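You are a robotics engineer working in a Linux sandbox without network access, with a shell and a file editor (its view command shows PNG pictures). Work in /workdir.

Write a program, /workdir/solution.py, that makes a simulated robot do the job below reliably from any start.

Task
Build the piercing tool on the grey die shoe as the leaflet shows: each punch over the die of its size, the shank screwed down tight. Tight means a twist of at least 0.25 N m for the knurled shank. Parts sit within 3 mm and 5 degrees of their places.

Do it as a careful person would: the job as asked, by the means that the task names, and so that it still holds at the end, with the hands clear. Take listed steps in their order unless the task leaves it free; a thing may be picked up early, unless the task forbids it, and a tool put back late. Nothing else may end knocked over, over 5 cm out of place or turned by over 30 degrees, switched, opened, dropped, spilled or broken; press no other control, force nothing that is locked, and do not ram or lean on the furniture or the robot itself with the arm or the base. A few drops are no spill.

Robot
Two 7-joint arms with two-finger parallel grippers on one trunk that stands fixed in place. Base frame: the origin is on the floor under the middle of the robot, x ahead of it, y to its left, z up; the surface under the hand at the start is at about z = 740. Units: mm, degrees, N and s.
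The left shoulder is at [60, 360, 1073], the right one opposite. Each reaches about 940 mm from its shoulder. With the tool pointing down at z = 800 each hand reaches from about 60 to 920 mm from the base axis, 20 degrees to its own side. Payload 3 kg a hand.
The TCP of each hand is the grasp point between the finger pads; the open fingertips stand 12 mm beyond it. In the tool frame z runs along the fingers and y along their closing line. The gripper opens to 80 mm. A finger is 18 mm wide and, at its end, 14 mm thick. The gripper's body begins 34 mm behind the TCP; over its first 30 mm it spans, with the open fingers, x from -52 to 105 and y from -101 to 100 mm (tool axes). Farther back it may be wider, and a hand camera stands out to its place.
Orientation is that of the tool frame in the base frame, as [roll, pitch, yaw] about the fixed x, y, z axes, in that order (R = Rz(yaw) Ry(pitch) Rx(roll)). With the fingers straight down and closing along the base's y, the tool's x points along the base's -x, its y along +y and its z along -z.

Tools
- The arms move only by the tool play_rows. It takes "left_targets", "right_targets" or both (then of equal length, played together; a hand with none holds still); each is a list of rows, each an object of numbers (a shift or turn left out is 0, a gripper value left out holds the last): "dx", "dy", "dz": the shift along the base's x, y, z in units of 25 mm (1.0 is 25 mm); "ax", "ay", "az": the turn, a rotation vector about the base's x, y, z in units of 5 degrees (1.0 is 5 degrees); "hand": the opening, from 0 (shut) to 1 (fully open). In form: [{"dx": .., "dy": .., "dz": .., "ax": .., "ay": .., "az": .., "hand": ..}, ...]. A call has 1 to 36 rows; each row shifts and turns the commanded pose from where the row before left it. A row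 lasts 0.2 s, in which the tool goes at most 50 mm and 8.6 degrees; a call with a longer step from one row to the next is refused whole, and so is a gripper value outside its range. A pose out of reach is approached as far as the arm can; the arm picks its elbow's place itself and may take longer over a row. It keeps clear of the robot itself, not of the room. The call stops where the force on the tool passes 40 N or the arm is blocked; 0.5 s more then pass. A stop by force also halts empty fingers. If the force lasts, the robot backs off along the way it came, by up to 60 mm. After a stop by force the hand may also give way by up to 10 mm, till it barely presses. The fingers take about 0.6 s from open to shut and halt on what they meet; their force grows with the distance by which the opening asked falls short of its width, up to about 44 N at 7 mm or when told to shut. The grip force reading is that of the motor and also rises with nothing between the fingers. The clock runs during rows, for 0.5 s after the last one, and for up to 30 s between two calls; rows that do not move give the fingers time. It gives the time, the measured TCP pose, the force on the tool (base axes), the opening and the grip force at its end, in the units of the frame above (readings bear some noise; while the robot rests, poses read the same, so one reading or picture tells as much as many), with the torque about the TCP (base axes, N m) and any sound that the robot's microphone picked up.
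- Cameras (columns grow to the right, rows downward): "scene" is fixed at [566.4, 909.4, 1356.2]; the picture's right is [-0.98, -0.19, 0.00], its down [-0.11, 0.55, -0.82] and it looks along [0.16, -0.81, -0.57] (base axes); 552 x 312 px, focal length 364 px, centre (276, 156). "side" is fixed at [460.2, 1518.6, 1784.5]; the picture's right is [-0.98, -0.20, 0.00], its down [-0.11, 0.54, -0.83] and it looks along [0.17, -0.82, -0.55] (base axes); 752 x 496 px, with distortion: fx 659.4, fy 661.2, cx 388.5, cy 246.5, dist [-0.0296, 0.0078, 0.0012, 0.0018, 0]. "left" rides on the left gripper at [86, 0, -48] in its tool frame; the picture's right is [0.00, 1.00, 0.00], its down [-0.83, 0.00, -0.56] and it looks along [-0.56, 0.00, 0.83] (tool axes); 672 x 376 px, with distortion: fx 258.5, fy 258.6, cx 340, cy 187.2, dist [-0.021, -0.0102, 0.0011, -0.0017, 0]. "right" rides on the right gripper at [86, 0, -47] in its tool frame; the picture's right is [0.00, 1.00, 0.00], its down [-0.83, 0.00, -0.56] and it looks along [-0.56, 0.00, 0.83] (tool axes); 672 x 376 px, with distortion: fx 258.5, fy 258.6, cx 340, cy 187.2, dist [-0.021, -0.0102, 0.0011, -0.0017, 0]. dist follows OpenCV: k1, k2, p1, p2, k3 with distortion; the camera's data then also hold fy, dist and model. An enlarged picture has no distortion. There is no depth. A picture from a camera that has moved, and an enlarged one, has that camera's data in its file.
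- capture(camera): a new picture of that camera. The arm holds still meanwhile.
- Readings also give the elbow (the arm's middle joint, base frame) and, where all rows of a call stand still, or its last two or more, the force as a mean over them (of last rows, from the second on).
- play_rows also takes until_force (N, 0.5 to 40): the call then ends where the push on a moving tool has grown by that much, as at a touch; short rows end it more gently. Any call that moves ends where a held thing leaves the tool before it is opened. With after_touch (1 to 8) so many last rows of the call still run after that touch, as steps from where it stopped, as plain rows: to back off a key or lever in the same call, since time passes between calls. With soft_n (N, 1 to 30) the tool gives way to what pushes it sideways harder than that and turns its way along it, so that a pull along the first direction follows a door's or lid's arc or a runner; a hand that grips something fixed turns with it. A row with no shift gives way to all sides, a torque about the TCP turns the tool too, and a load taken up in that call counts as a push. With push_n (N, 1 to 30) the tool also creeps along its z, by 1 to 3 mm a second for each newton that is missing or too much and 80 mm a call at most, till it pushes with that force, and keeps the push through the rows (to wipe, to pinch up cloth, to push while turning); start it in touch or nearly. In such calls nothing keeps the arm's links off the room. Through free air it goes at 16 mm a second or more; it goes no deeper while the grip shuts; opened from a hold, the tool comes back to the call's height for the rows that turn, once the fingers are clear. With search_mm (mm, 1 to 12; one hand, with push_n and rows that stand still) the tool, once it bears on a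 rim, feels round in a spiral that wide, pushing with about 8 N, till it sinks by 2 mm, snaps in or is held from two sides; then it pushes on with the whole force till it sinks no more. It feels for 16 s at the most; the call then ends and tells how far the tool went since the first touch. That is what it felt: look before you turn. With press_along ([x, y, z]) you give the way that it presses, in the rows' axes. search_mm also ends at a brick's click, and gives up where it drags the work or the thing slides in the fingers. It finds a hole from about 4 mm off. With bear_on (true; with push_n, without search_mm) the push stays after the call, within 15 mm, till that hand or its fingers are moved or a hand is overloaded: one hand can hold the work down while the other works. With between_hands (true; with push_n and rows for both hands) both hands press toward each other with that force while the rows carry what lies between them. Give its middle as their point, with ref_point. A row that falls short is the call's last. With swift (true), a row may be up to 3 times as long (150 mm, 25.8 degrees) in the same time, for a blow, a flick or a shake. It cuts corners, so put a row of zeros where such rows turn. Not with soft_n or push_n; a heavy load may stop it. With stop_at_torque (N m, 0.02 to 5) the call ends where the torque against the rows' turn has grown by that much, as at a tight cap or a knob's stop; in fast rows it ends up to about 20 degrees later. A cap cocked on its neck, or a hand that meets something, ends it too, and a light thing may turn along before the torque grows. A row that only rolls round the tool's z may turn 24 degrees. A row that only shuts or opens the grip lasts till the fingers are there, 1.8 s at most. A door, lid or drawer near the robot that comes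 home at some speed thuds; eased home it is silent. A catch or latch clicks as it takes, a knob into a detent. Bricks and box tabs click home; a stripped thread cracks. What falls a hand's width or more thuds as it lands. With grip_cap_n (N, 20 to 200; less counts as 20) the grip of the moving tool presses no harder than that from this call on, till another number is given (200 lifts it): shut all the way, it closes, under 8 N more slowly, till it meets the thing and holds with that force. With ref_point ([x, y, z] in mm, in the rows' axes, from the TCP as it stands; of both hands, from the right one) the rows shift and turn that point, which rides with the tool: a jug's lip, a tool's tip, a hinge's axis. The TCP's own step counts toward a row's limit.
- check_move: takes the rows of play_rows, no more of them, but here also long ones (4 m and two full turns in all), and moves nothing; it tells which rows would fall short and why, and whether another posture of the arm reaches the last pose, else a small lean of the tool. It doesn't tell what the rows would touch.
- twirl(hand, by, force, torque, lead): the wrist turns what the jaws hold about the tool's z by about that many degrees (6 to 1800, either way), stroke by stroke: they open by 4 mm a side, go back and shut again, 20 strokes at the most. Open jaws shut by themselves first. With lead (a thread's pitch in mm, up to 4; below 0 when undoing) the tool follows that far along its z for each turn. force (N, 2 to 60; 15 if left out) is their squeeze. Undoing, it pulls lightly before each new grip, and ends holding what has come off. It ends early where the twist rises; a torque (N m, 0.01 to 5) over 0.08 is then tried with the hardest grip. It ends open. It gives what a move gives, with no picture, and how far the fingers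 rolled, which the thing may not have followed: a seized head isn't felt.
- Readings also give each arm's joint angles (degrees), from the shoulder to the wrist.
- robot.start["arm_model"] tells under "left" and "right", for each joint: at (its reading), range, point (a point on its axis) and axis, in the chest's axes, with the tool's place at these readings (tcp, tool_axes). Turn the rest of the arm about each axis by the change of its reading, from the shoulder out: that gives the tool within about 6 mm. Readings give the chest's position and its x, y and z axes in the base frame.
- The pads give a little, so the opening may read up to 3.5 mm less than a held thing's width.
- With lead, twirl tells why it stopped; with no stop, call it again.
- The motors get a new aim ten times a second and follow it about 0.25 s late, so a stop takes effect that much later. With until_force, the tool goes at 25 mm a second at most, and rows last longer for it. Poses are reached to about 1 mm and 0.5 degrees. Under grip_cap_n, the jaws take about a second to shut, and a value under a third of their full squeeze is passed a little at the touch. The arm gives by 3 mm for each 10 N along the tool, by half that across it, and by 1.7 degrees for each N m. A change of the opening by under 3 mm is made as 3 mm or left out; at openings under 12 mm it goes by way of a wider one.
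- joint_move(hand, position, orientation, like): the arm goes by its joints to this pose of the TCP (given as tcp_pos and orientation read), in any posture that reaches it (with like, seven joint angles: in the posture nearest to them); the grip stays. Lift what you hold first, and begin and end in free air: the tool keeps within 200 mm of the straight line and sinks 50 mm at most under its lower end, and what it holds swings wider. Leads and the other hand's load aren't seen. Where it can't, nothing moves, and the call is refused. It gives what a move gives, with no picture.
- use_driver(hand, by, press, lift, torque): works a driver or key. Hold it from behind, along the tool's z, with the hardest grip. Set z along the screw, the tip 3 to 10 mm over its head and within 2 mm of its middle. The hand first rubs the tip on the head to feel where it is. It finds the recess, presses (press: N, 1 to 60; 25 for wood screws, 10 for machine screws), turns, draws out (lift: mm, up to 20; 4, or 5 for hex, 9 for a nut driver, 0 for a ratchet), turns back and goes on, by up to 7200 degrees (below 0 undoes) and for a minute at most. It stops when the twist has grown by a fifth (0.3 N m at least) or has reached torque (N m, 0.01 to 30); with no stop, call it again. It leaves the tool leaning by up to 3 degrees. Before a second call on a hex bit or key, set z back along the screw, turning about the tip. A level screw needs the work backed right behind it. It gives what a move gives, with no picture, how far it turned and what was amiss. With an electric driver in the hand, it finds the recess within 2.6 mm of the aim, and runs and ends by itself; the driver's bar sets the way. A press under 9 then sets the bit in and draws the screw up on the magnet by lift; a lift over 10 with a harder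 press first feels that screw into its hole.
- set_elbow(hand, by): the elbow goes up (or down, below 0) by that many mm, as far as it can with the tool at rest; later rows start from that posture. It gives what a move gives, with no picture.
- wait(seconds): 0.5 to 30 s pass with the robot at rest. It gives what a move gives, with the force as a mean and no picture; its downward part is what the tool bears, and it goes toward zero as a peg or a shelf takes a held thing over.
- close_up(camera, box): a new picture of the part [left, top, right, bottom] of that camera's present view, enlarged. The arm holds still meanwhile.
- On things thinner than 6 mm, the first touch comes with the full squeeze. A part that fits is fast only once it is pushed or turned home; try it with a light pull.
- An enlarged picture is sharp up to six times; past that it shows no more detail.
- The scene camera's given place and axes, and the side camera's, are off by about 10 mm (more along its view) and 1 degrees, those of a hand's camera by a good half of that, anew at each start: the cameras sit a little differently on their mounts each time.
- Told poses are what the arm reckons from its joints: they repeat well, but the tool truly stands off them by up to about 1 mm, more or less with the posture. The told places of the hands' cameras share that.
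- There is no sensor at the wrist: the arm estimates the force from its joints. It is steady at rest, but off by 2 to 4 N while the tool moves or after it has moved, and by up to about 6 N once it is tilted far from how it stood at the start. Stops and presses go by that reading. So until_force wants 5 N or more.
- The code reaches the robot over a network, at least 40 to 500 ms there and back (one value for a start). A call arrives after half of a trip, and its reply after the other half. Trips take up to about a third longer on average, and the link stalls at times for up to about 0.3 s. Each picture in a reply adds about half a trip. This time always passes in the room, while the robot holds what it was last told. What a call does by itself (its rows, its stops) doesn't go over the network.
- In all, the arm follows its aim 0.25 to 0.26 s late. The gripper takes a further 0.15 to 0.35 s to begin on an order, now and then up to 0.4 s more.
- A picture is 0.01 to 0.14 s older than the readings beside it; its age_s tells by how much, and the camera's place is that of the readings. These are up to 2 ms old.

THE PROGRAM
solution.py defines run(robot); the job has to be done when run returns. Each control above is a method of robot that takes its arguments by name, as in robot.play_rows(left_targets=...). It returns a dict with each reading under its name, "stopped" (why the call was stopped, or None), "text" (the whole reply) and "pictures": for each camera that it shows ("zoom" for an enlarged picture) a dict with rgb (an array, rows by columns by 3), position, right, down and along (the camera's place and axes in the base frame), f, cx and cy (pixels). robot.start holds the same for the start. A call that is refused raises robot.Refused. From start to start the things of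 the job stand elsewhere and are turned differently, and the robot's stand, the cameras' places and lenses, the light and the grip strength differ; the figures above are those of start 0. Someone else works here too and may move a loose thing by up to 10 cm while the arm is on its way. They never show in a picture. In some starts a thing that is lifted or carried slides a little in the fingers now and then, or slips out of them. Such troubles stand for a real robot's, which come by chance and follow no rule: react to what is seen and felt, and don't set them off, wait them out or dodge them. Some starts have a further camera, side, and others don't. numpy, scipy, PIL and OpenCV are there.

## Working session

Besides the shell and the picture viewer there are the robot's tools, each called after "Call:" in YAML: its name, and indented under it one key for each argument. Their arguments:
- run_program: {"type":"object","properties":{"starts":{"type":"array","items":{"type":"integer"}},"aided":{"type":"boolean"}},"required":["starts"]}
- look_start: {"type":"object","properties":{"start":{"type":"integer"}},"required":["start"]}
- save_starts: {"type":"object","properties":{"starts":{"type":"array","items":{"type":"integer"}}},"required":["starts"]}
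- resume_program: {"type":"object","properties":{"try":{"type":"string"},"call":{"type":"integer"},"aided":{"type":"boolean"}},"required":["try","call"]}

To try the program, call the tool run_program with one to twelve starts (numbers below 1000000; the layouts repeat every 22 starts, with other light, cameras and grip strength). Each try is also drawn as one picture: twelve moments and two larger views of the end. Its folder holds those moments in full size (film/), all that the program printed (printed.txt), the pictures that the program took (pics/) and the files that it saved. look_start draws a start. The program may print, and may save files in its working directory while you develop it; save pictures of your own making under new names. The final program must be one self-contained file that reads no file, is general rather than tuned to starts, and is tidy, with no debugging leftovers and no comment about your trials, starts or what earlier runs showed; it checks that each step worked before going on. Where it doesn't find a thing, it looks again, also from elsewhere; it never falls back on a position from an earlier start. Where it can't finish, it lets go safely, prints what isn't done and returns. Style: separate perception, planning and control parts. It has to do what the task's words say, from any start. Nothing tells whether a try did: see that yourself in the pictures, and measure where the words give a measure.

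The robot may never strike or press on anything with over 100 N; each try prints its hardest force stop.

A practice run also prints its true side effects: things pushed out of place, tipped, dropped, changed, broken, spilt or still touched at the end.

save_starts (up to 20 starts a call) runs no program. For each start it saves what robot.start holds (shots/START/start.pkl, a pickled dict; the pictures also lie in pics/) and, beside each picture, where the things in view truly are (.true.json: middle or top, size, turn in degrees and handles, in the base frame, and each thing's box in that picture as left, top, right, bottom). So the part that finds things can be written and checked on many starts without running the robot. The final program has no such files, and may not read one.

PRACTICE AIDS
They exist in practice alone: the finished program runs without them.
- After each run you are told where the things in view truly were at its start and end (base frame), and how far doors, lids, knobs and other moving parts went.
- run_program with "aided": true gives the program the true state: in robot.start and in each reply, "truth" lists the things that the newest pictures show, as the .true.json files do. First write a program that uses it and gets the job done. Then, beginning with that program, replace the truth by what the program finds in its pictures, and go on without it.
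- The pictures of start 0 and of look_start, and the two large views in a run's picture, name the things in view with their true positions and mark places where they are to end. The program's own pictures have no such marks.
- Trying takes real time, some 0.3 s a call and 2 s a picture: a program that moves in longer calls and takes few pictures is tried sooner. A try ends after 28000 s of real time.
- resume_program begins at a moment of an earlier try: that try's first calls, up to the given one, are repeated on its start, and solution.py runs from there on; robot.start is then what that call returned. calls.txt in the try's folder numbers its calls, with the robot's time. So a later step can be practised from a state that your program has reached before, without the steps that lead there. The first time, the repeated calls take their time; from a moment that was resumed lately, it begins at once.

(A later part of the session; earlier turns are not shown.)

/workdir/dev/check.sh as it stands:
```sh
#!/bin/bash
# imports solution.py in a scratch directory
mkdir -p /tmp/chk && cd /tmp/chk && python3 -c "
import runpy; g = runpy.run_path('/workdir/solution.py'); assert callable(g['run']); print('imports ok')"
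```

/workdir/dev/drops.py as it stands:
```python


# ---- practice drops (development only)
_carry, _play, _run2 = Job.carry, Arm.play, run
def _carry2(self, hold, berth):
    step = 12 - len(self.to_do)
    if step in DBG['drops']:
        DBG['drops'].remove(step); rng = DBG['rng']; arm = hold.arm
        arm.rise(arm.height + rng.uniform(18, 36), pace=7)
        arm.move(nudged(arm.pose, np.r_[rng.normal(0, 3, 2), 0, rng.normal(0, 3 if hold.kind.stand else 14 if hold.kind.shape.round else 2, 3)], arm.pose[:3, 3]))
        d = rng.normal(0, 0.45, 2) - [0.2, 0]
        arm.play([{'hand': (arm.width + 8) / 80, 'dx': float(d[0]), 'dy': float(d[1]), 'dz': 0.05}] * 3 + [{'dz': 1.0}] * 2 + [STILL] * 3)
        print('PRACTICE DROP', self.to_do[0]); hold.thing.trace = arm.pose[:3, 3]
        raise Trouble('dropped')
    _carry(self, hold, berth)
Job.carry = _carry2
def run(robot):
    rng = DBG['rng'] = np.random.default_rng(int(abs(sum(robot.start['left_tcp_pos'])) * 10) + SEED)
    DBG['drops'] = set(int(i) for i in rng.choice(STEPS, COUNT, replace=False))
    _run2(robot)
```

```bash
cd /workdir; cat src/g_task.py
```

```text
# ----------------------------------------------------------------------------------------------
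# The job
# ----------------------------------------------------------------------------------------------

ATTEMPTS, MOST_MOVES = 8, 6
LOOKOUTS = [("left", (640, 280, 1020)), ("right", (640, -150, 1020)), ("left", (700, 100, 1000)),
            ("right", (660, -330, 1000)), ("left", (660, 470, 1000))]
PARKING = (680, 520, 1000)
FAR_VIEWS = [(40, 0, 210), (-60, 0, 210), (-170, 0, 210), (0, 0, 330), (-150, 25, 230), (-185, 40, 220)]
NEAR_VIEWS = [(-180, 35, 130), (-150, 42, 130), (-180, 0, 110), (0, 0, 110)]


def side_of(point):
    return "left" if point[1] > 0 else "right"


def lookouts_round(point):
    """The lookouts from which to search for something that went missing at this point, nearest first."""
    x, y, _ = point
    nearby = [(side_of(point), place) for place in ((np.clip(x - 110, 580, 700), y, 1000), (570, y, 1040))]
    return nearby + sorted(LOOKOUTS, key=lambda lookout: abs(lookout[1][1] - y))


@dataclass
class Hold:
    """A part in a hand."""
    arm: Arm
    thing: Thing
    width: float
    pose: np.ndarray    # in the tool's frame
    home: Berth

    @property
    def kind(self):
        return self.thing.kind

    @property
    def firm(self):
        return self.arm.grips(self.width)

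    def over(self, berth):
        """The height of the part over its place in the berth."""
        return (self.arm.pose @ self.pose)[2, 3] - berth.pose[2, 3]


class Job:
    def __init__(self, robot):
        link = Link(robot)
        self.arms = {side: Arm(link, side) for side in ("left", "right")}
        self.eyes = {arm: Eye(robot, arm) for arm in self.arms.values()}
        self.bench = Bench()
        self.sightings = []
        self.to_do = ["find the things", *(f"fit the {step.kind.name}" for step in LEAFLET), "tighten the shank"]

    def build(self):
        self.persist(self.survey)
        for step in LEAFLET:
            self.persist(self.fit, step)
        self.persist(self.tighten)

    def persist(self, action, *arguments):
        for attempt in range(1, ATTEMPTS + 1):
            try:
                action(*arguments)
                self.to_do.pop(0)
                return
            except Trouble as trouble:
                if attempt == ATTEMPTS:
                    raise
                print(f"Trying again to {self.to_do[0]}: {trouble}.")

    # Getting about

    def go(self, arm, target, opening=None, load=()):
        """Takes a hand over all things to the target, once the other hand is out of the way."""
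        for other in self.arms.values():
            if other is not arm:
                self.park(other)
        arm.travel(target, self.bench.skyline() + 22, opening, load)

    def park(self, arm):
        place = np.multiply(PARKING, [1, arm.reach.sign, 1])
        if np.linalg.norm(arm.pose[:3, 3] - place) > 20:
            arm.travel(arm.reach.stance(place, 0, 0), self.bench.skyline() + 60)

    def look_out(self, side, position):
        """Takes a camera to a lookout and gives its eye."""
        eye = self.eyes[self.arms[side]]
        self.go(eye.arm, frame(position, attitude(0, 0)), FULL_OPENING)
        eye.wood = wood_tone(eye.wide())
        return eye

    def look_across(self, eye, shape, pose, earlier, margin):
        """A close picture of the shape at this pose, from a side other than that of the earlier ones."""
        tool = other_viewpoint(eye, shape, pose, [view.eye for view in earlier], self.bench)
        if tool is not None:
            self.go(eye.arm, tool, FULL_OPENING)
        return eye.close(shape, pose, margin)

    # Finding things

    def survey(self):
        """Finds the shoe, learns the cameras' mounts from it and finds the parts."""
        self.find_shoe()
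        for views in (FAR_VIEWS, NEAR_VIEWS):
            for eye in self.eyes.values():
                self.sight_shoe(eye, views)
            self.bench.forget_loose_parts()
            self.search()

    def find_shoe(self):
        for side, position in LOOKOUTS:
            eye = self.look_out(side, position)
            if any(self.note_shoe(eye, rough) for rough in spot(eye.wide(), SHOE, TABLE_HEIGHT)):
                return
        raise Trouble("the die shoe is nowhere to be seen")

    def note_shoe(self, eye, rough):
        """Takes a picture of the shoe and lets it improve the shoe's pose and the cameras' mounts."""
        first = all(sighting.side != eye.side for sighting in self.sightings)
        view = eye.close(SHOE.shape, rough, 30 if first else 14)
        others = self.bench.screens(but=self.bench.shoe)
        match = fit_either_way(view, SHOE, rough, 24 if first else 10, others, lift=6)
        if match.score < SHOE.sure:
            return False
        self.sightings.append(sighting_of(eye.side, view, match))
        self.bench.shoe.pose, mounts = calibrate(self.sightings)
        for each in self.eyes.values():
            each.mount = mounts[each.side]
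        return True

    def sight_shoe(self, eye, views):
        shoe = self.bench.shoe
        for view in views:
            for tool in viewpoints(eye, apply(shoe.pose, [0, 0, SHOE.shape.height]), [view], self.bench):
                self.go(eye.arm, tool, FULL_OPENING)
                self.note_shoe(eye, shoe.pose)

    def search(self):
        """Looks from one place after another till every thing has been seen; doubtful ones count last."""
        for strictness, (side, position) in itertools.product((1.22, 1.04), LOOKOUTS):
            if self.bench.unseen():
                look_round(self.look_out(side, position), self.bench, strictness)

    def recover(self, thing):
        """Looks for a part that has been moved or has fallen, first where it went missing."""
        pose = self.look_in_hole(thing) if self.bench.in_hole(thing.former) else None
        best = Match(pose, 0.55 * thing.kind.sure if pose is None else 1.0)
        for side, position in lookouts_round(thing.trace):
            if best.score < 0.9 * thing.kind.sure:
                best = self.look_about(self.look_out(side, position), thing, best)
        if best.pose is not None:
            thing.pose = come_to_rest(thing.kind, best.pose, self.bench.level)

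    def look_in_hole(self, thing):
        eye, views = self.eyes[self.arms[side_of(thing.former[:3, 3])]], []
        while len(views) < 2:
            views.append(self.look_across(eye, thing.kind.shape, raised(thing.former, 20), views, 30))
        return find_in_hole(views, thing.kind, thing.former, self.bench.screens())

    def look_about(self, eye, thing, best):
        """The best match so far, or a better one that shows from here and from another side."""
        for lead in leads_to(eye, self.bench, thing)[:3]:
            if lead.score > 1.15 * best.score:
                view = self.look_across(eye, thing.kind.shape, lead.matches[0].pose, [lead.view], 30)
                if np.linalg.norm(view.eye - lead.view.eye) > 50:
                    best = best_of([best, follow_lead(view, thing.kind, lead, self.bench)])
        return best

    def at_hand(self, kind):
        """The loose parts of this kind."""
        things = [thing for thing in self.bench.parts if thing.kind is kind and not thing.fitted]
        if any(thing in self.bench.unseen() for thing in things):
            self.bench.forget_loose_parts()
            self.search()
        for thing in things:
            if thing.pose is None and thing.former is not None:
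                self.recover(thing)
        things = [thing for thing in things if thing.pose is not None]
        if not things:
            raise Trouble(f"the {kind.name} is nowhere to be seen")
        return things

    # Fitting a part

    def fit(self, step):
        berth = self.bench.berth(step)
        hold = self.deliver(step.kind, berth)
        hold.thing.pose = berth.pose
        if not self.seats(hold.arm, hold.thing, berth):
            hold.thing.leave()
            raise Trouble(f"the {step.kind.name} does not sit in its place")
        hold.thing.fitted = True

    def deliver(self, kind, berth):
        """Fetches a part of this kind and lets go of it in the berth; a fallen one is righted first."""
        for _ in range(MOST_MOVES):
            things = self.at_hand(kind)
            move = plan_next_move(self.arms.values(), things, berth, self.bench)
            if move.arm is None:
                things[0].leave()
                raise Trouble(f"no hand can take the {kind.name}")
            hold = self.take(move)
            self.carry(hold, move.berth)
            if move.berth is berth:
                return hold
            hold.thing.pose = rocked(kind, move.berth.pose)
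            hold.arm.rise(hold.arm.height + 40)
        raise Trouble(f"the {kind.name} cannot be righted")

    def take(self, move):
        arm, thing, kind = move.arm, move.thing, move.thing.kind
        eye, others = self.eyes[arm], self.bench.screens(but=thing)
        thing.pose = move.grip.pose
        above = span_of(kind.shape, thing.pose)[1] + finger_drop(move.tool) + 10 - move.tool[2, 3]
        self.go(arm, raised(move.tool, above), move.opening)
        pose = look_again(eye, thing, 6, others)
        if pose is None:
            thing.leave()
            raise Trouble(f"the {kind.name} is not where it was")
        tool = pose @ inverse(thing.pose) @ move.tool
        thing.pose = pose
        try:
            arm.settle(raised(tool, above), within=0.6)
            arm.move(tool, pace=5, until_force=14)
            arm.settle(tool, within=0.5)
            arm.grip(move.grip.width)
            if not arm.grips(move.grip.width):
                raise Trouble(f"the jaws did not close on the {kind.name}")
        except Trouble:
            thing.balked.append(tool)
            thing.leave()
            arm.set_jaws(move.opening)
            arm.rise(tool[2, 3] + above)
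            raise
        seen = look_again(eye, thing, 2, others)
        held = inverse(arm.pose) @ pose if seen is None else inverse(eye.tool) @ seen
        hold = Hold(arm, thing, move.grip.width, held, self.bench.home(thing))
        thing.leave()
        return hold

    def carry(self, hold, berth):
        """Lifts the part and puts it in the berth, or else back where it came from."""
        try:
            hold.arm.rise(hold.arm.height + 26, pace=7)
            self.place(hold, berth)
        except Trouble:
            if hold.firm:
                self.put_back(hold)
            hold.thing.trace = hold.arm.pose[:3, 3]
            raise

    def put_back(self, hold):
        try:
            self.place(hold, hold.home)
            hold.thing.pose = hold.home.pose
        except Trouble:
            hold.arm.let_go()
        hold.arm.rise(hold.arm.height + 40)

    def place(self, hold, berth):
        """Puts the part in the berth. One that was lifted lying may have sagged in the jaws unseen."""
        for attempts_left, sag in ((2, 0), (1, 3.5), (0, -3.5)):
            try:
                self.bring(hold, berth, 0 if stands(hold.home.pose) else sag)
                self.insert(hold, berth)
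                return
            except Trouble as trouble:
                if not attempts_left or not hold.firm:
                    raise
                print(f"Aiming again: {trouble}.")
                hold.arm.rise(hold.arm.height + berth.depth + 9 - hold.over(berth), pace=7)

    def bring(self, hold, berth, sag):
        """Carries the part to just over its berth, allowing for a foot that has sagged by that much."""
        arm, kind = hold.arm, hold.kind
        for _ in range(3):
            _, planned = plan_placing(arm.reach, kind, hold.width, hold.pose, berth, self.bench, self.bench.obstacles())
            if planned is None:
                raise Trouble(f"the {kind.name} cannot be brought to its place as it is held")
            self.go(arm, raised(planned, berth.depth + LONGEST_SLIDE), load=[apply(hold.pose, kind.shape.hull)])
            goal = planned @ hold.pose
            self.check_hold(hold)
            tool = goal @ inverse(hold.pose)
            if max(gap_between(tool, planned)) < 5:
                break
        if berth.guide is not None:
            tool = shifted(tool, offset_of_mouth(self.eyes[arm], berth, hold, self.bench))
        arm.settle(shifted(tool, (berth.depth + 2.5) * UP + sag * np.cross(UP, tool[:3, 1])))

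    def check_hold(self, hold):
        """Checks that the part is still in the hand, and notes how it sits there now."""
        if not hold.firm:
            raise Trouble(f"the {hold.kind.name} slipped out of the fingers")
        view = self.eyes[hold.arm].close(hold.kind.shape, hold.arm.pose @ hold.pose, 14)
        match = fit_held(view, hold.kind, hold.pose)
        if match.score > hold.kind.sure:
            hold.pose = inverse(view.tool) @ match.pose

    def insert(self, hold, berth):
        """Takes the part in as far as the fingers can, and lets go."""
        arm, kind = hold.arm, hold.kind
        seated = raised(arm.pose, -hold.over(berth))
        lowest = lowest_hold(berth, seated)[2, 3] - seated[2, 3]
        on_rim = berth.depth - 1.2 if berth.depth > 5 else berth.depth + 2
        force = light = max(6.0, arm.reading("ft_force")[2] + 5)
        arm.push(light)
        if berth.depth and hold.over(berth) > on_rim:
            arm.feel_for_hole(light + 2, 3)
        if berth.depth and hold.over(berth) > on_rim:
            raise Trouble(f"the {kind.name} does not find its way in")
        while berth.depth and hold.over(berth) > lowest + 1.2 and force < kind.force + light:
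            before = hold.over(berth)
            if before > lowest + 12:
                straight = frame(berth.mouth, seated[:3, :3]) @ frame(-apply(inverse(arm.pose), berth.mouth))
                arm.lower(straight, before - lowest - 3)
            arm.push(force)
            force += 6 * (before - hold.over(berth) < 3)
        if berth.depth > 5 and not berth.pressed and hold.over(berth) > 0.4 * berth.depth:
            raise Trouble(f"the {kind.name} is stuck on its way in")
        if berth.screw:
            arm.screw_on(berth.screw, light)
        arm.push(1)
        arm.set_jaws(hold.width + RELEASE)

    def seats(self, arm, thing, berth):
        """Presses the part home where it needs that, and tells whether it is seen to sit in its berth."""
        stance = arm.pose
        if berth.pressed and not any(self.press(arm, stance, thing) < 1.5 for _ in range(4)):
            return False
        if self.sits(arm, thing, berth):
            return True
        if thing.kind is SPRING or berth.pressed or berth.screw:
            return False
        return self.press(arm, stance, thing) < 1.5 and self.sits(arm, thing, berth)

    def press(self, arm, stance, thing):
        """Presses the part to its pose with the shut fingertips; tells how far it stands too high."""
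        tilt = tilt_of(stance)
        tool = frame(apply(thing.pose, [0, 0, thing.kind.shape.height]),
                     attitude(heading_of(stance), tilt * (abs(tilt) > 5)))
        tool = tool @ frame(-lowest_edge(tool))
        arm.rise(max(tool[2, 3] + 24, arm.height + 10))
        if gap_between(arm.pose, tool)[1] > 15:
            self.go(arm, raised(tool, 30))
        arm.move(raised(tool, 22), opening=0)
        arm.settle(raised(tool, 17), within=0.6)
        for force in range(10, int(thing.kind.force) + 1, 10):
            arm.push(force, arm.height - tool[2, 3])
            if arm.height < tool[2, 3] + 0.6:
                break
        if arm.height > tool[2, 3] + 4:
            arm.feel_for_hole(10, 3)
            arm.push(thing.kind.force)
        proud = arm.height - tool[2, 3]
        arm.back_off()
        return proud

    def sits(self, arm, thing, berth):
        """Rises and looks whether the part sits at its pose, if need be from other sides too."""
        kind, eye, views = thing.kind, self.eyes[arm], []
        arm.rise(max(span_of(kind.shape, thing.pose)[1] + 50, berth.mouth[2] + 30), pace=15)
        arm.set_jaws(min(FULL_OPENING, kind.width + 36))
        while len(views) < 3:
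            views.append(self.look_across(eye, kind.shape, thing.pose, views, 10) if views
                         else eye.close(kind.shape, thing.pose, 10))
            match = fit_resting(views[-1], kind, thing.pose, 3, self.bench.screens(but=thing))
            shift, spin = gap_between(match.pose, thing.pose)
            if match.score > kind.sure and shift < 3 and (spin < 4 or kind.shape.round):
                return True
        return False

    # Tightening the shank

    def tighten(self):
        """Runs the shank nearly down by its spigot, feels how far down it is and wrings it by its knurl."""
        shank = next(thing for thing in self.bench.parts if thing.kind is SHANK)
        seat = Berth(raised(self.bench.berth(LEAFLET[-1]).pose, -THREAD_TRAVEL))
        point = apply(shank.pose, [0, 0, SHANK.grip])
        arm = max(self.arms.values(), key=lambda arm: arm.reach.spare(arm.reach.stance(point, 0, 0)))
        proud = shank.pose[2, 3] - seat.pose[2, 3]
        if proud > THREAD_PITCH:
            wound_back = TWISTS.mean() + arm.reach.sign * LONGEST_STROKE / 2
            self.reach_round(arm, shank, arm.reach.stance(point, wound_back, 0), SHANK.width)
            arm.run_down(SHANK.width, proud / THREAD_PITCH * 360 - LEAFLET[-1].screw - WRING_STROKE / 5)
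            shank.pose = seat.pose
            proud = self.press(arm, frame(point, attitude(heading_of(arm.pose), 0)), shank)
            shank.pose = raised(seat.pose, np.clip(proud, 0, THREAD_TRAVEL))
        if proud > THREAD_PITCH:
            raise Trouble(f"the shank stands {proud:.1f} mm too high")
        tools = [seat.pose @ frame([0, 0, KNURL_GRIP], attitude(heading + WRING_STROKE / 2, 0))
                 for heading in (0, 180)]
        self.reach_round(arm, shank, min(tools, key=arm.reach.strain), KNURL_WIDTH)
        torque = arm.wring(KNURL_WIDTH, 2 * TIGHT)
        if torque < 1.35 * TIGHT:
            raise Trouble(f"the shank took only {torque:.2f} N m")
        shank.pose = seat.pose
        if not self.sits(arm, shank, seat):
            raise Trouble("the shank is not seen screwed down")
        print(f"The shank is tightened with {torque:.2f} N m.")

    def reach_round(self, arm, shank, tool, width):
        """Puts the open jaws round the shank where it is that wide."""
        above = span_of(SHANK.shape, shank.pose)[1] + FINGERTIP + 10 - tool[2, 3]
        self.go(arm, raised(tool, above), width + 14)
        pose = look_again(self.eyes[arm], shank, 3, self.bench.screens(but=shank))
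        if pose is None:
            raise Trouble("the shank is not seen in its hole")
        tool = shifted(tool, (pose - shank.pose)[:3, 3])
        arm.settle(raised(tool, above))
        arm.move(tool, pace=5, until_force=14)
        arm.settle(tool)

    def clear(self):
        for arm in self.arms.values():
            try:
                arm.let_go()
                self.park(arm)
            except Trouble as trouble:
                print(f"The {arm.side} hand is not parked: {trouble}.")


def run(robot):
    job = Job(robot)
    try:
        job.build()
    except (Trouble, robot.Refused) as trouble:
        print(f"Stopped: {trouble}. Not done: {', '.join(job.to_do)}.")
    else:
        print("The piercing tool is built and its shank is tight.")
    job.clear()
```

```bash
cd /workdir; ls -d runs/054*; cat dev/debug.py; cat dev/lib.py; cat dev/drop.sh; ls dev
```

```text
runs/054_start1
runs/054_start12
runs/054_start14
runs/054_start16
runs/054_start18
runs/054_start19
runs/054_start3
runs/054_start5
runs/054_start7
runs/054_start9


# ---- development logging
import hashlib, pickle, copy, sys, builtins
_F = open('log.txt', 'w')
def print(*a):
    builtins.print(*a, file=_F); _F.flush()
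    if not (isinstance(a[0], str) and '#' in a[0][:9]): builtins.print(*a)
np.set_printoptions(suppress=True, linewidth=200, precision=2)
LOG = []; DBG = {}
def _t(): return f"{DBG['link'].readings['time']:6.1f} #{DBG['n']}"
def _wrap(owner, name, after):
    if not (name in owner if isinstance(owner, dict) else hasattr(owner, name)): return
    old = getattr(owner, name) if not isinstance(owner, dict) else owner[name]
    def new(*a, **k):
        r = old(*a, **k); after(r, *a, **k); return r
    if isinstance(owner, dict): owner[name] = new
    else: setattr(owner, name, new)
def _st(arm): 
    T = arm.pose
    return f"{arm.side[0]} {T[:3,3]} h{heading_of(T):.0f} t{math.degrees(math.asin(T[2,0])):.1f} r{math.degrees(math.asin(T[2,1])):.1f} F{arm.reading('ft_force')} w{arm.width}"
def _truth(kind, pose):
    key = kind.name.split()[-2:] if 'spring' not in kind.name else ['spring']
    c = apply(pose, [0, 0, kind.shape.height / 2])
    ts = [t for t in DBG.get('truth', []) if all(k in t['name'] for k in kind.name.split()[-3:])]
    if not ts: return ''
    t = min(ts, key=lambda t: np.linalg.norm(c - t['centre']))
    return f" err{c - t['centre']} tilt{t['tilt']}"
def _rec(tag, view, kind, rough, m, others):
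    v = copy.copy(view); v._slopes = {}; v._heeded = 1.0; h = hashlib.md5(view.rgb.tobytes()).hexdigest(); v.rgb = None
    LOG.append(dict(tag=tag, n=DBG['n'], md5=h, view=v.__dict__ | {'screens': [(b.pose, [(type(s).__name__, s.__dict__) for s in b.solids]) for b in view.screens]},
                    kind=kind.name, rough=rough, pose=m.pose, score=m.score, truth=DBG.get('truth'),
                    others=[(b.pose, [(type(s).__name__, s.__dict__) for s in b.solids]) for b in others]))
    print(_t(), f"  {tag} {kind.name} {m.score:.2f} n{m.count} {m.pose[:3,3]} d{m.pose[:3,3]-rough[:3,3]} y{yaw_of(m.pose):.1f} l{lean_of(m.pose):.1f}" + _truth(kind, m.pose))
_wrap(globals(), 'fit_resting', lambda r, view, kind, rough, reach, others=(), *a, **k: _rec('fit', view, kind, rough, r, others))
_wrap(globals(), 'fit_upright', lambda r, view, kind, rough, reach, others=(), *a, **k: _rec('fit', view, kind, rough, r, others))
_wrap(globals(), 'face_likeness', lambda r, *a: print(_t(), f'     tint {r:.2f}'))
for _name in DEBUG_FITS if 'DEBUG_FITS' in globals() else []: pass
if 'find_guide' in globals(): _wrap(globals(), 'find_guide', lambda r, view, thing, others: _rec('guide', view, thing.kind, thing.pose, r, others))
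if 'fit_held' in globals(): _wrap(globals(), 'fit_held', lambda r, view, kind, held, *a, **k: _rec('held', view, kind, view.tool @ held, r, []))
_wrap(globals(), 'calibrate', lambda r, s: print(_t(), '  cal', r[0][:3, 3], f'{yaw_of(r[0]):.2f}', *[np.r_[m[:3, 3], turn_vector(m[:3, :3])] for m in r[1].values()]))
_wrap(globals(), 'plan_next_move', lambda g, arms, things, berth, bench: g.arm and print(_t(), f"PLAN {g.thing.kind.name} {g.arm.side} cost {g.cost:.0f} twist {g.arm.reach.twist(g.tool):.0f} tilt {tilt_of(g.tool):.0f} at {g.tool[:3,3]} w{g.grip.width} lean {lean_of(g.thing.pose):.0f}", '' if g.berth is berth else f"STOPOVER {g.berth.pose[:3,3]} lean {lean_of(g.berth.pose):.0f}"))
def _m(kind, m): return f"{m.score:.2f} {middle_of(kind.shape, m.pose)} b{bearing_of(m.pose):.0f} l{lean_of(m.pose):.0f}"
def _hue(*a): return ''
_wrap(globals(), 'lead_in', lambda r, view, kind, *a: (print(_t(), '  lead', [_m(kind, m) + _hue(view, kind, m) for m in r.matches[:2]]), [_rec('lead', view, kind, m.pose, m, []) for m in r.matches[:1]]))
_wrap(globals(), 'follow_lead', lambda r, view, kind, lead, *a: (print(_t(), f'  follow apart {angle_between(view.eye - r.pose[:3,3], lead.view.eye - r.pose[:3,3]):.0f}', _m(kind, r), _hue(view, kind, r)), _rec('follow', view, kind, lead.matches[0].pose, r, [])))
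_wrap(globals(), 'find_in_hole', lambda r, views, kind, pose, others: (print(_t(), '  in hole', None if r is None else r[:3, 3] - pose[:3, 3]), [_rec('hole', v, kind, pose, refine([v], kind.shape, pose if r is None else r, doubt_of([1.5, 1.5, 3], [1.5] * 3), others), others) for v in views]))
_wrap(Job, 'recover', lambda r, job, thing: print(_t(), 'RECOVER', thing.kind.name, None if thing.pose is None else _m(thing.kind, Match(thing.pose, 0)) + _truth(thing.kind, thing.pose)))
_wrap(Arm, 'push', lambda r, arm, force, *a, **k: print(_t(), f'  push {force:.0f}', _st(arm)))
_wrap(Arm, 'feel_for_hole', lambda r, arm, *a: print(_t(), '  FEEL', _st(arm), arm.link.readings['stopped']))
_wrap(Arm, 'settle', lambda r, arm, target, **k: print(_t(), '  settle', _st(arm), 'off', arm.pose[:3, 3] - target[:3, 3]))
_wrap(Arm, 'travel', lambda r, arm, *a, **k: print(_t(), '  travel', _st(arm), arm.reading('joint angles').round().astype(int)))
_wrap(Arm, 'twirl', lambda r, arm, *a, **k: print(_t(), '  twirl', a, _st(arm)))
_wrap(Arm, 'run_down', lambda r, arm, *a: print(_t(), '  run_down', a, _st(arm), arm.reading('joint angles')))
_wrap(Arm, 'wring', lambda r, arm, *a: print(_t(), f'  wring {r:.2f}', _st(arm)))
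_wrap(Arm, 'screw_on', lambda r, arm, *a: print(_t(), f'  screw', _st(arm)))
_wrap(Arm, 'lower', lambda r, arm, *a: print(_t(), '  lower', _st(arm)))
_wrap(Job, 'press', lambda r, *a: print(_t(), f'  proud {r:.1f}'))
_wrap(Job, 'take', lambda r, job, g: print(_t(), '  took', _st(g.arm), 'grip', g.arm.reading('grip_force'), 'held', (r if isinstance(r, np.ndarray) else r.pose)[:3, 3]))
_wrap(Link, '__init__', lambda r, link, robot: DBG.update(link=link))
STATES = {}
_wrap(Job, '__init__', lambda r, job, robot: DBG.update(job=job, start={k: v for k, v in robot.start.items() if k != 'truth'} | {'pictures': {c: {k: v for k, v in p.items() if k != 'rgb'} for c, p in robot.start.get('pictures', {}).items()}}))
_wrap(Arm, 'grip', lambda r, arm, *a: print(_t(), '  grip', _st(arm), arm.reading('grip_force'), 'M', arm.reading('moment')))
def _dump():
    job = DBG.get('job')
    if job is None: return
    b = job.bench
    STATES[DBG['n']] = dict(todo=len(job.to_do), v=2, parts=[(t.pose, t.fitted) for t in b.parts], lost=[(t.former, t.trace) for t in b.parts], shoe=b.shoe.pose, rack=b.rack.pose, holder=b.holder,
                            eyes={e.side: (e.mount, e.wood, e.on_tool) for e in job.eyes.values()})
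class _Spy:
    def __init__(s, robot): s.r = robot; s.start = robot.start; s.Refused = robot.Refused
    def __getattr__(s, name):
        def call(**k):
            _dump(); DBG['n'] += 1; r = getattr(s.r, name)(**k)
            if r.get('truth') is not None and r.get('pictures'): DBG['truth'] = r['truth']
            ex = [l[:200] for l in r['text'].split('\n') if not l.startswith(('left_', 'right_', 'chest', 'time', 'left joints', 'right joints', 'stops so far', 'fingers rolled', 'strokes'))]
            if name == 'play_rows' and any(row.get('az') == -0.2 for rows in k.values() if isinstance(rows, list) for row in rows if isinstance(row, dict)): print(_t(), '     M', r['left_moment'], r['right_moment'], r['left_orientation'][2], r['right_orientation'][2])
            if name == 'twirl': print(_t(), '     rolled', r['fingers rolled'], r.get('strokes'), r['time'], r[k['hand'] + '_tcp_pos'], r[k['hand'] + '_grip_width'])
            if ex and name not in ('capture', 'close_up'): print(_t(), '  !', ex)
            return r
        return call
_run = run
def run(robot):
    DBG['n'] = 0
    try: _run(_Spy(robot))
    finally:
        pickle.dump(LOG, open('log.pkl', 'wb')); pickle.dump((DBG.get('start'), STATES), open('states.pkl', 'wb'))
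        sys.stdout.flush()
import glob,pickle,sys
exec(''.join(open(f).read() for f in sorted(glob.glob('/workdir/src/*.py'))))
np.set_printoptions(suppress=True,linewidth=200,precision=2)
def overlay(view,items,k=2,others=()):
    im=cv2.resize(view.rgb[...,::-1],None,fx=k,fy=k,interpolation=cv2.INTER_CUBIC)
    for shape,pose in items:
        p,n=outline(view,shape,pose,others)
        for u in view.project(apply(pose,p)): cv2.circle(im,tuple(int(round(((c+.5)*k-.5)*16)) for c in u),12,(0,255,0),-1,cv2.LINE_AA,4)
    return im
def tile(ims,cols,out):
    h=max(i.shape[0] for i in ims); w=max(i.shape[1] for i in ims)
    ims=[cv2.copyMakeBorder(i,0,h-i.shape[0],0,w-i.shape[1],0) for i in ims]
    while len(ims)%cols: ims.append(ims[0]*0)
    cv2.imwrite(out,np.vstack([np.hstack(ims[i:i+cols]) for i in range(0,len(ims),cols)]))
import json
def load(path):
    d=json.load(open(path[:-4]+'.json')); d['rgb']=cv2.imread(path)[...,::-1]; return d
#!/bin/bash
# dev/drop.sh SEED COUNT "steps"
cd /workdir; cat src/*.py dev/debug.py dev/drops.py > solution.py; echo "SEED, COUNT, STEPS = $1, $2, [$3]" >> solution.py; dev/check.sh
ba0.py
ba1.py
base.py
build.sh
check.sh
col.py
col2.py
d_left.npy
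d_right.npy
debug.py
drop.sh
drops.py
ed.py
exp.sh
exp_head.py
geo0.pkl
lib.py
logs.py
mounts0.pkl
proto_base.py
sheet.py
t1.py
t10.py
t11.py
t12.py
t13.py
t14.py
t2.py
t3.py
t4.py
t5.py
t6.py
t7.py
t8.py
t9.py
topview.py
v10.py
x_drop.py
x_go1.py
x_go2.py
```

```bash
cd /workdir; for s in 5 14; do echo == $s; grep -n -E "lead|follow|RECOVER|Trying|Stopped|DROP" runs/054_start$s/log.txt | grep -v "  lead [a-z]" | tail -32 | cut -c1-170; done; ls runs/054_start5/pics | tail -8; cat dev/drops.py; cat dev/t13.py
```

```text
== 5
453:Trying again to fit the die spring: the die spring is nowhere to be seen.
456: 744.8 #462   lead ['0.06 [756.89 245.3  755.79] b57 l1', '0.05 [759.72 244.26 755.8 ] b31 l0']
458: 744.8 #463   lead ['0.02 [757.04 479.33 753.9 ] b-119 l90', '0.02 [736.56 470.97 754.  ] b-120 l90']
461: 748.3 #467   lead ['0.10 [764.46 -87.9  754.28] b90 l90', '0.10 [ 764.6  -103.67  754.  ] b89 l90']
463: 748.3 #468   lead ['0.02 [762.84 495.52 754.05] b-118 l90', '0.02 [769.69 491.1  754.01] b-115 l90']
466: 752.6 #472   lead ['0.08 [760.11 240.79 755.91] b-167 l1', '0.05 [765.55 240.15 755.85] b22 l0']
468: 752.6 #473   lead ['0.02 [768.35 483.52 754.03] b-116 l90', '0.02 [767.51 476.28 754.08] b-118 l90']
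471: 756.5 #477   lead ['0.03 [768.61 475.2  753.94] b-118 l90', '0.03 [768.68 495.01 753.97] b-119 l90']
474: 759.9 #481   lead ['0.03 [733.44 481.18 754.13] b-116 l90', '0.03 [748.07 465.08 753.83] b-119 l90']
479: 770.8 #488 RECOVER die spring None
480:Trying again to fit the die spring: the die spring is nowhere to be seen.
483: 775.1 #493   lead ['0.02 [764.43 460.24 754.05] b-119 l90', '0.02 [764.31 495.46 754.08] b-118 l90']
486: 778.6 #497   lead ['0.13 [818.11 -20.   754.1 ] b34 l89', '0.13 [814.37 -14.41 754.16] b33 l89']
488: 778.6 #498   lead ['0.10 [765.15 -87.88 754.18] b89 l90', '0.09 [765.26 -73.13 754.2 ] b89 l91']
490: 778.6 #499   lead ['0.02 [757.37 479.26 754.03] b-118 l90', '0.02 [763.6  494.8  754.11] b-119 l90']
493: 782.7 #503   lead ['0.03 [767.31 494.57 754.15] b-116 l90', '0.02 [767.45 475.96 754.1 ] b-115 l90']
496: 786.0 #507   lead ['0.03 [769.19 476.26 754.05] b-118 l90', '0.03 [768.3  483.54 754.05] b-122 l90']
499: 789.3 #511   lead ['0.04 [733.71 491.09 754.07] b-117 l90', '0.03 [747.61 465.68 753.99] b-118 l89']
504: 800.2 #518 RECOVER die spring None
505:Trying again to fit the die spring: the die spring is nowhere to be seen.
508: 804.6 #523   lead ['0.07 [755.82 245.6  755.7 ] b-149 l2', '0.05 [763.05 255.15 754.02] b34 l89']
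510: 804.6 #524   lead ['0.27 [562.28 171.46 754.24] b179 l93', '0.20 [562.57 226.49 754.04] b180 l92']
512: 804.6 #525   lead ['0.02 [765.68 495.1  753.92] b-116 l90', '0.02 [767.19 483.43 753.97] b-112 l90']
515: 813.4 #527   follow apart 49 0.08 [567.04 177.96 759.79] b180 l93 
516: 813.4 #527   follow die spring 0.08 n0 [583.02 177.85 760.62] d[4.76 6.57 5.67] y0.8 l93.0 err[-221.96   98.96  -36.21] tilt0
518: 820.9 #531   lead ['0.09 [764.96 -88.06 754.17] b90 l90', '0.09 [765.2  -97.72 753.89] b90 l90']
520: 820.9 #532   lead ['0.02 [769.43 487.73 754.03] b-116 l90', '0.02 [768.33 496.66 753.93] b-125 l90']
523: 825.3 #536   lead ['0.02 [760.13 478.3  754.12] b-116 l90', '0.02 [768.34 483.39 754.03] b-118 l90']
526: 829.4 #540   lead ['0.03 [767.8  471.28 754.04] b-118 l90', '0.03 [768.28 495.23 753.95] b-118 l90']
529: 832.7 #544   lead ['0.03 [733.43 495.24 753.86] b-117 l90', '0.03 [733.67 480.76 754.09] b-117 l90']
534: 843.6 #551 RECOVER die spring None
535:Stopped: the die spring is nowhere to be seen. Not done: fit the die spring, fit the top plate, fit the large punch, fit the small punch, fit the shank, tighten the s
== 14
500: 741.9 #455   lead ['0.07 [544.71  49.81 747.84] b98 l90', '0.06 [544.7   74.89 747.87] b98 l89']
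505: 755.5 #463   lead ['0.06 [713.9  233.55 747.79] b120 l90', '0.05 [705.1  253.77 785.9 ] b-15 l1']
507: 755.5 #464   lead ['0.08 [813.51 342.37 747.82] b96 l90', '0.06 [864.93 295.   747.91] b90 l90']
515: 775.0 #476 RECOVER guide pillar None
516:Trying again to fit the guide pillar: the guide pillar is nowhere to be seen.
518: 780.1 #480   lead ['0.10 [809.13 337.34 747.97] b79 l90', '0.08 [812.13 321.3  747.91] b68 l90']
520: 780.1 #481   lead ['0.09 [781.   389.2  747.75] b170 l89', '0.09 [759.11 394.03 747.83] b167 l90']
522: 780.1 #482   lead ['0.06 [549.69  52.56 747.9 ] b99 l90', '0.06 [549.47  47.38 747.87] b99 l90']
525: 785.1 #486   lead ['0.43 [530.62 376.37 747.57] b83 l88', '0.43 [529.32 369.59 747.61] b82 l89']
527: 785.1 #487   lead ['0.10 [809.27 339.55 747.91] b78 l90', '0.09 [862.92 302.6  747.84] b90 l90']
529: 785.1 #488   lead ['0.10 [779.97 386.59 747.84] b169 l89', '0.08 [780.65 386.26 747.81] b165 l90']
531: 785.1 #489   lead ['0.07 [544.88  74.32 747.91] b98 l89', '0.06 [544.11  45.87 747.89] b99 l90']
534: 795.9 #491   follow apart 66 0.20 [528.16 357.34 781.56] b82 l5 
535: 795.9 #491   follow guide pillar 0.20 n0 [527.54 353.2  735.75] d[  2.64  22.44 -10.32] y0.2 l5.2 err[-261.84  177.34  -10.44] tilt0
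539: 811.5 #499   lead ['0.06 [715.14 229.4  747.88] b120 l89', '0.05 [709.48 237.83 747.97] b115 l91']
541: 811.5 #500   lead ['0.08 [815.06 358.08 748.24] b89 l89', '0.07 [814.67 343.63 747.89] b88 l91']
545: 820.4 #505   lead ['0.16 [557.41 584.55 785.92] b-175 l1', '0.15 [557.38 555.82 785.91] b119 l1']
551: 832.1 #513 RECOVER guide pillar 0.00 [528.16 357.34 781.56] b82 l5 err[-261.84  177.34  -10.44] tilt0
555:Trying again to fit the guide pillar: the guide pillar is not where it was.
557: 838.8 #519   lead ['0.11 [859.83 317.19 748.14] b91 l89', '0.10 [860.25 317.01 747.86] b90 l90']
559: 838.8 #520   lead ['0.12 [ 779.81 -113.29  748.01] b90 l90', '0.09 [779.   -95.17 748.01] b88 l90']
561: 838.8 #521   lead ['0.10 [ 719.23 -102.09  747.8 ] b90 l90', '0.10 [ 719.24 -107.97  747.8 ] b90 l90']
563: 838.8 #522   lead ['0.13 [ 777.41 -143.39  747.85] b89 l91', '0.12 [ 777.1  -158.19  748.09] b88 l91']
565: 838.8 #523   lead ['0.02 [519.52 351.19 781.56] b67 l5', '0.02 [524.03 367.15 781.53] b87 l6']
568: 845.7 #527   lead ['0.02 [523.57 340.11 781.55] b85 l5', '0.02 [519.26 354.55 781.58] b77 l6']
571: 849.1 #531   lead ['0.14 [557.69 389.16 747.84] b90 l90', '0.13 [557.72 394.96 747.88] b90 l90']
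573: 849.1 #532   lead ['0.15 [557.5  572.2  785.89] b130 l1', '0.15 [557.49 566.27 785.92] b131 l1']
576: 854.5 #536   lead ['0.10 [831.01  -7.25 747.81] b39 l91', '0.08 [833.23  -7.14 747.57] b37 l90']
581: 867.7 #544   lead ['0.05 [709.36 234.99 747.81] b114 l90', '0.04 [705.29 243.34 748.06] b112 l89']
583: 867.7 #545   lead ['0.08 [813.23 341.66 747.83] b94 l90', '0.06 [865.46 295.46 747.83] b90 l90']
586: 873.2 #548 RECOVER guide pillar None
587:Stopped: the guide pillar is nowhere to be seen. Not done: fit the guide pillar, fit the stripper plate, fit the die spring, fit the die spring, fit the top plate, fi
595_right.json
595_right.png
596_right.json
596_right.png
598_right.json
598_right.png
599_right.json
599_right.png


# ---- practice drops (development only)
_carry, _play, _run2 = Job.carry, Arm.play, run
def _carry2(self, hold, berth):
    step = 12 - len(self.to_do)
    if step in DBG['drops']:
        DBG['drops'].remove(step); rng = DBG['rng']; arm = hold.arm
        arm.rise(arm.height + rng.uniform(18, 36), pace=7)
        arm.move(nudged(arm.pose, np.r_[rng.normal(0, 3, 2), 0, rng.normal(0, 3 if hold.kind.stand else 14 if hold.kind.shape.round else 2, 3)], arm.pose[:3, 3]))
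        d = rng.normal(0, 0.45, 2) - [0.2, 0]
        arm.play([{'hand': (arm.width + 8) / 80, 'dx': float(d[0]), 'dy': float(d[1]), 'dz': 0.05}] * 3 + [{'dz': 1.0}] * 2 + [STILL] * 3)
        print('PRACTICE DROP', self.to_do[0]); hold.thing.trace = arm.pose[:3, 3]
        raise Trouble('dropped')
    _carry(self, hold, berth)
Job.carry = _carry2
def run(robot):
    rng = DBG['rng'] = np.random.default_rng(int(abs(sum(robot.start['left_tcp_pos'])) * 10) + SEED)
    DBG['drops'] = set(int(i) for i in rng.choice(STEPS, COUNT, replace=False))
    _run2(robot)
import sys,time; args=sys.argv[1:]; __name__='x'
exec(open('/workdir/dev/t10.py').read())
T=[];F=[];LT=[];LF=[]
for run in args:
    leads=[]
    for e in load_log(run):
        if e['tag'] not in('lead','follow'): continue
        kind=KINDS[e['kind']]; b=bench_at(run,e['n']-1); t=true_of(e,b)
        d=np.linalg.norm(middle_of(kind.shape,e['pose'])-t['centre']) if t else 999
        if e['tag']=='lead':
            leads.append(e)
            if e['score']>.25:
                s=evidence(view_of(e).overlook(b.obstacles()),kind.shape,e['pose'])
                (LT if d<35 else LF).append((round(s,2),round(e['score'],2),kind.name[-6:],run[-1]+':'+str(e['n'])))
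        else:
            l=[x for x in leads if np.allclose(x['pose'],e['rough'])][-1]
            s=[evidence(view_of(x).overlook(b.obstacles()),kind.shape,e['pose']) for x in (l,e)]
            (T if d<35 else F).append((round(np.mean(np.sqrt(s))**2,2),round(e['score'],2),kind.name[-6:],run[-1]+':'+str(e['n'])))
for n,L in (('T',T),('F',F),('LT',LT),('LF',LF)):
    L=sorted(L,reverse=n[-1]=='F'); print(n,len(L),' '.join(f'{a}/{b} {c} {d};' for a,b,c,d in L[:40 if n=='T' else 14]))
```

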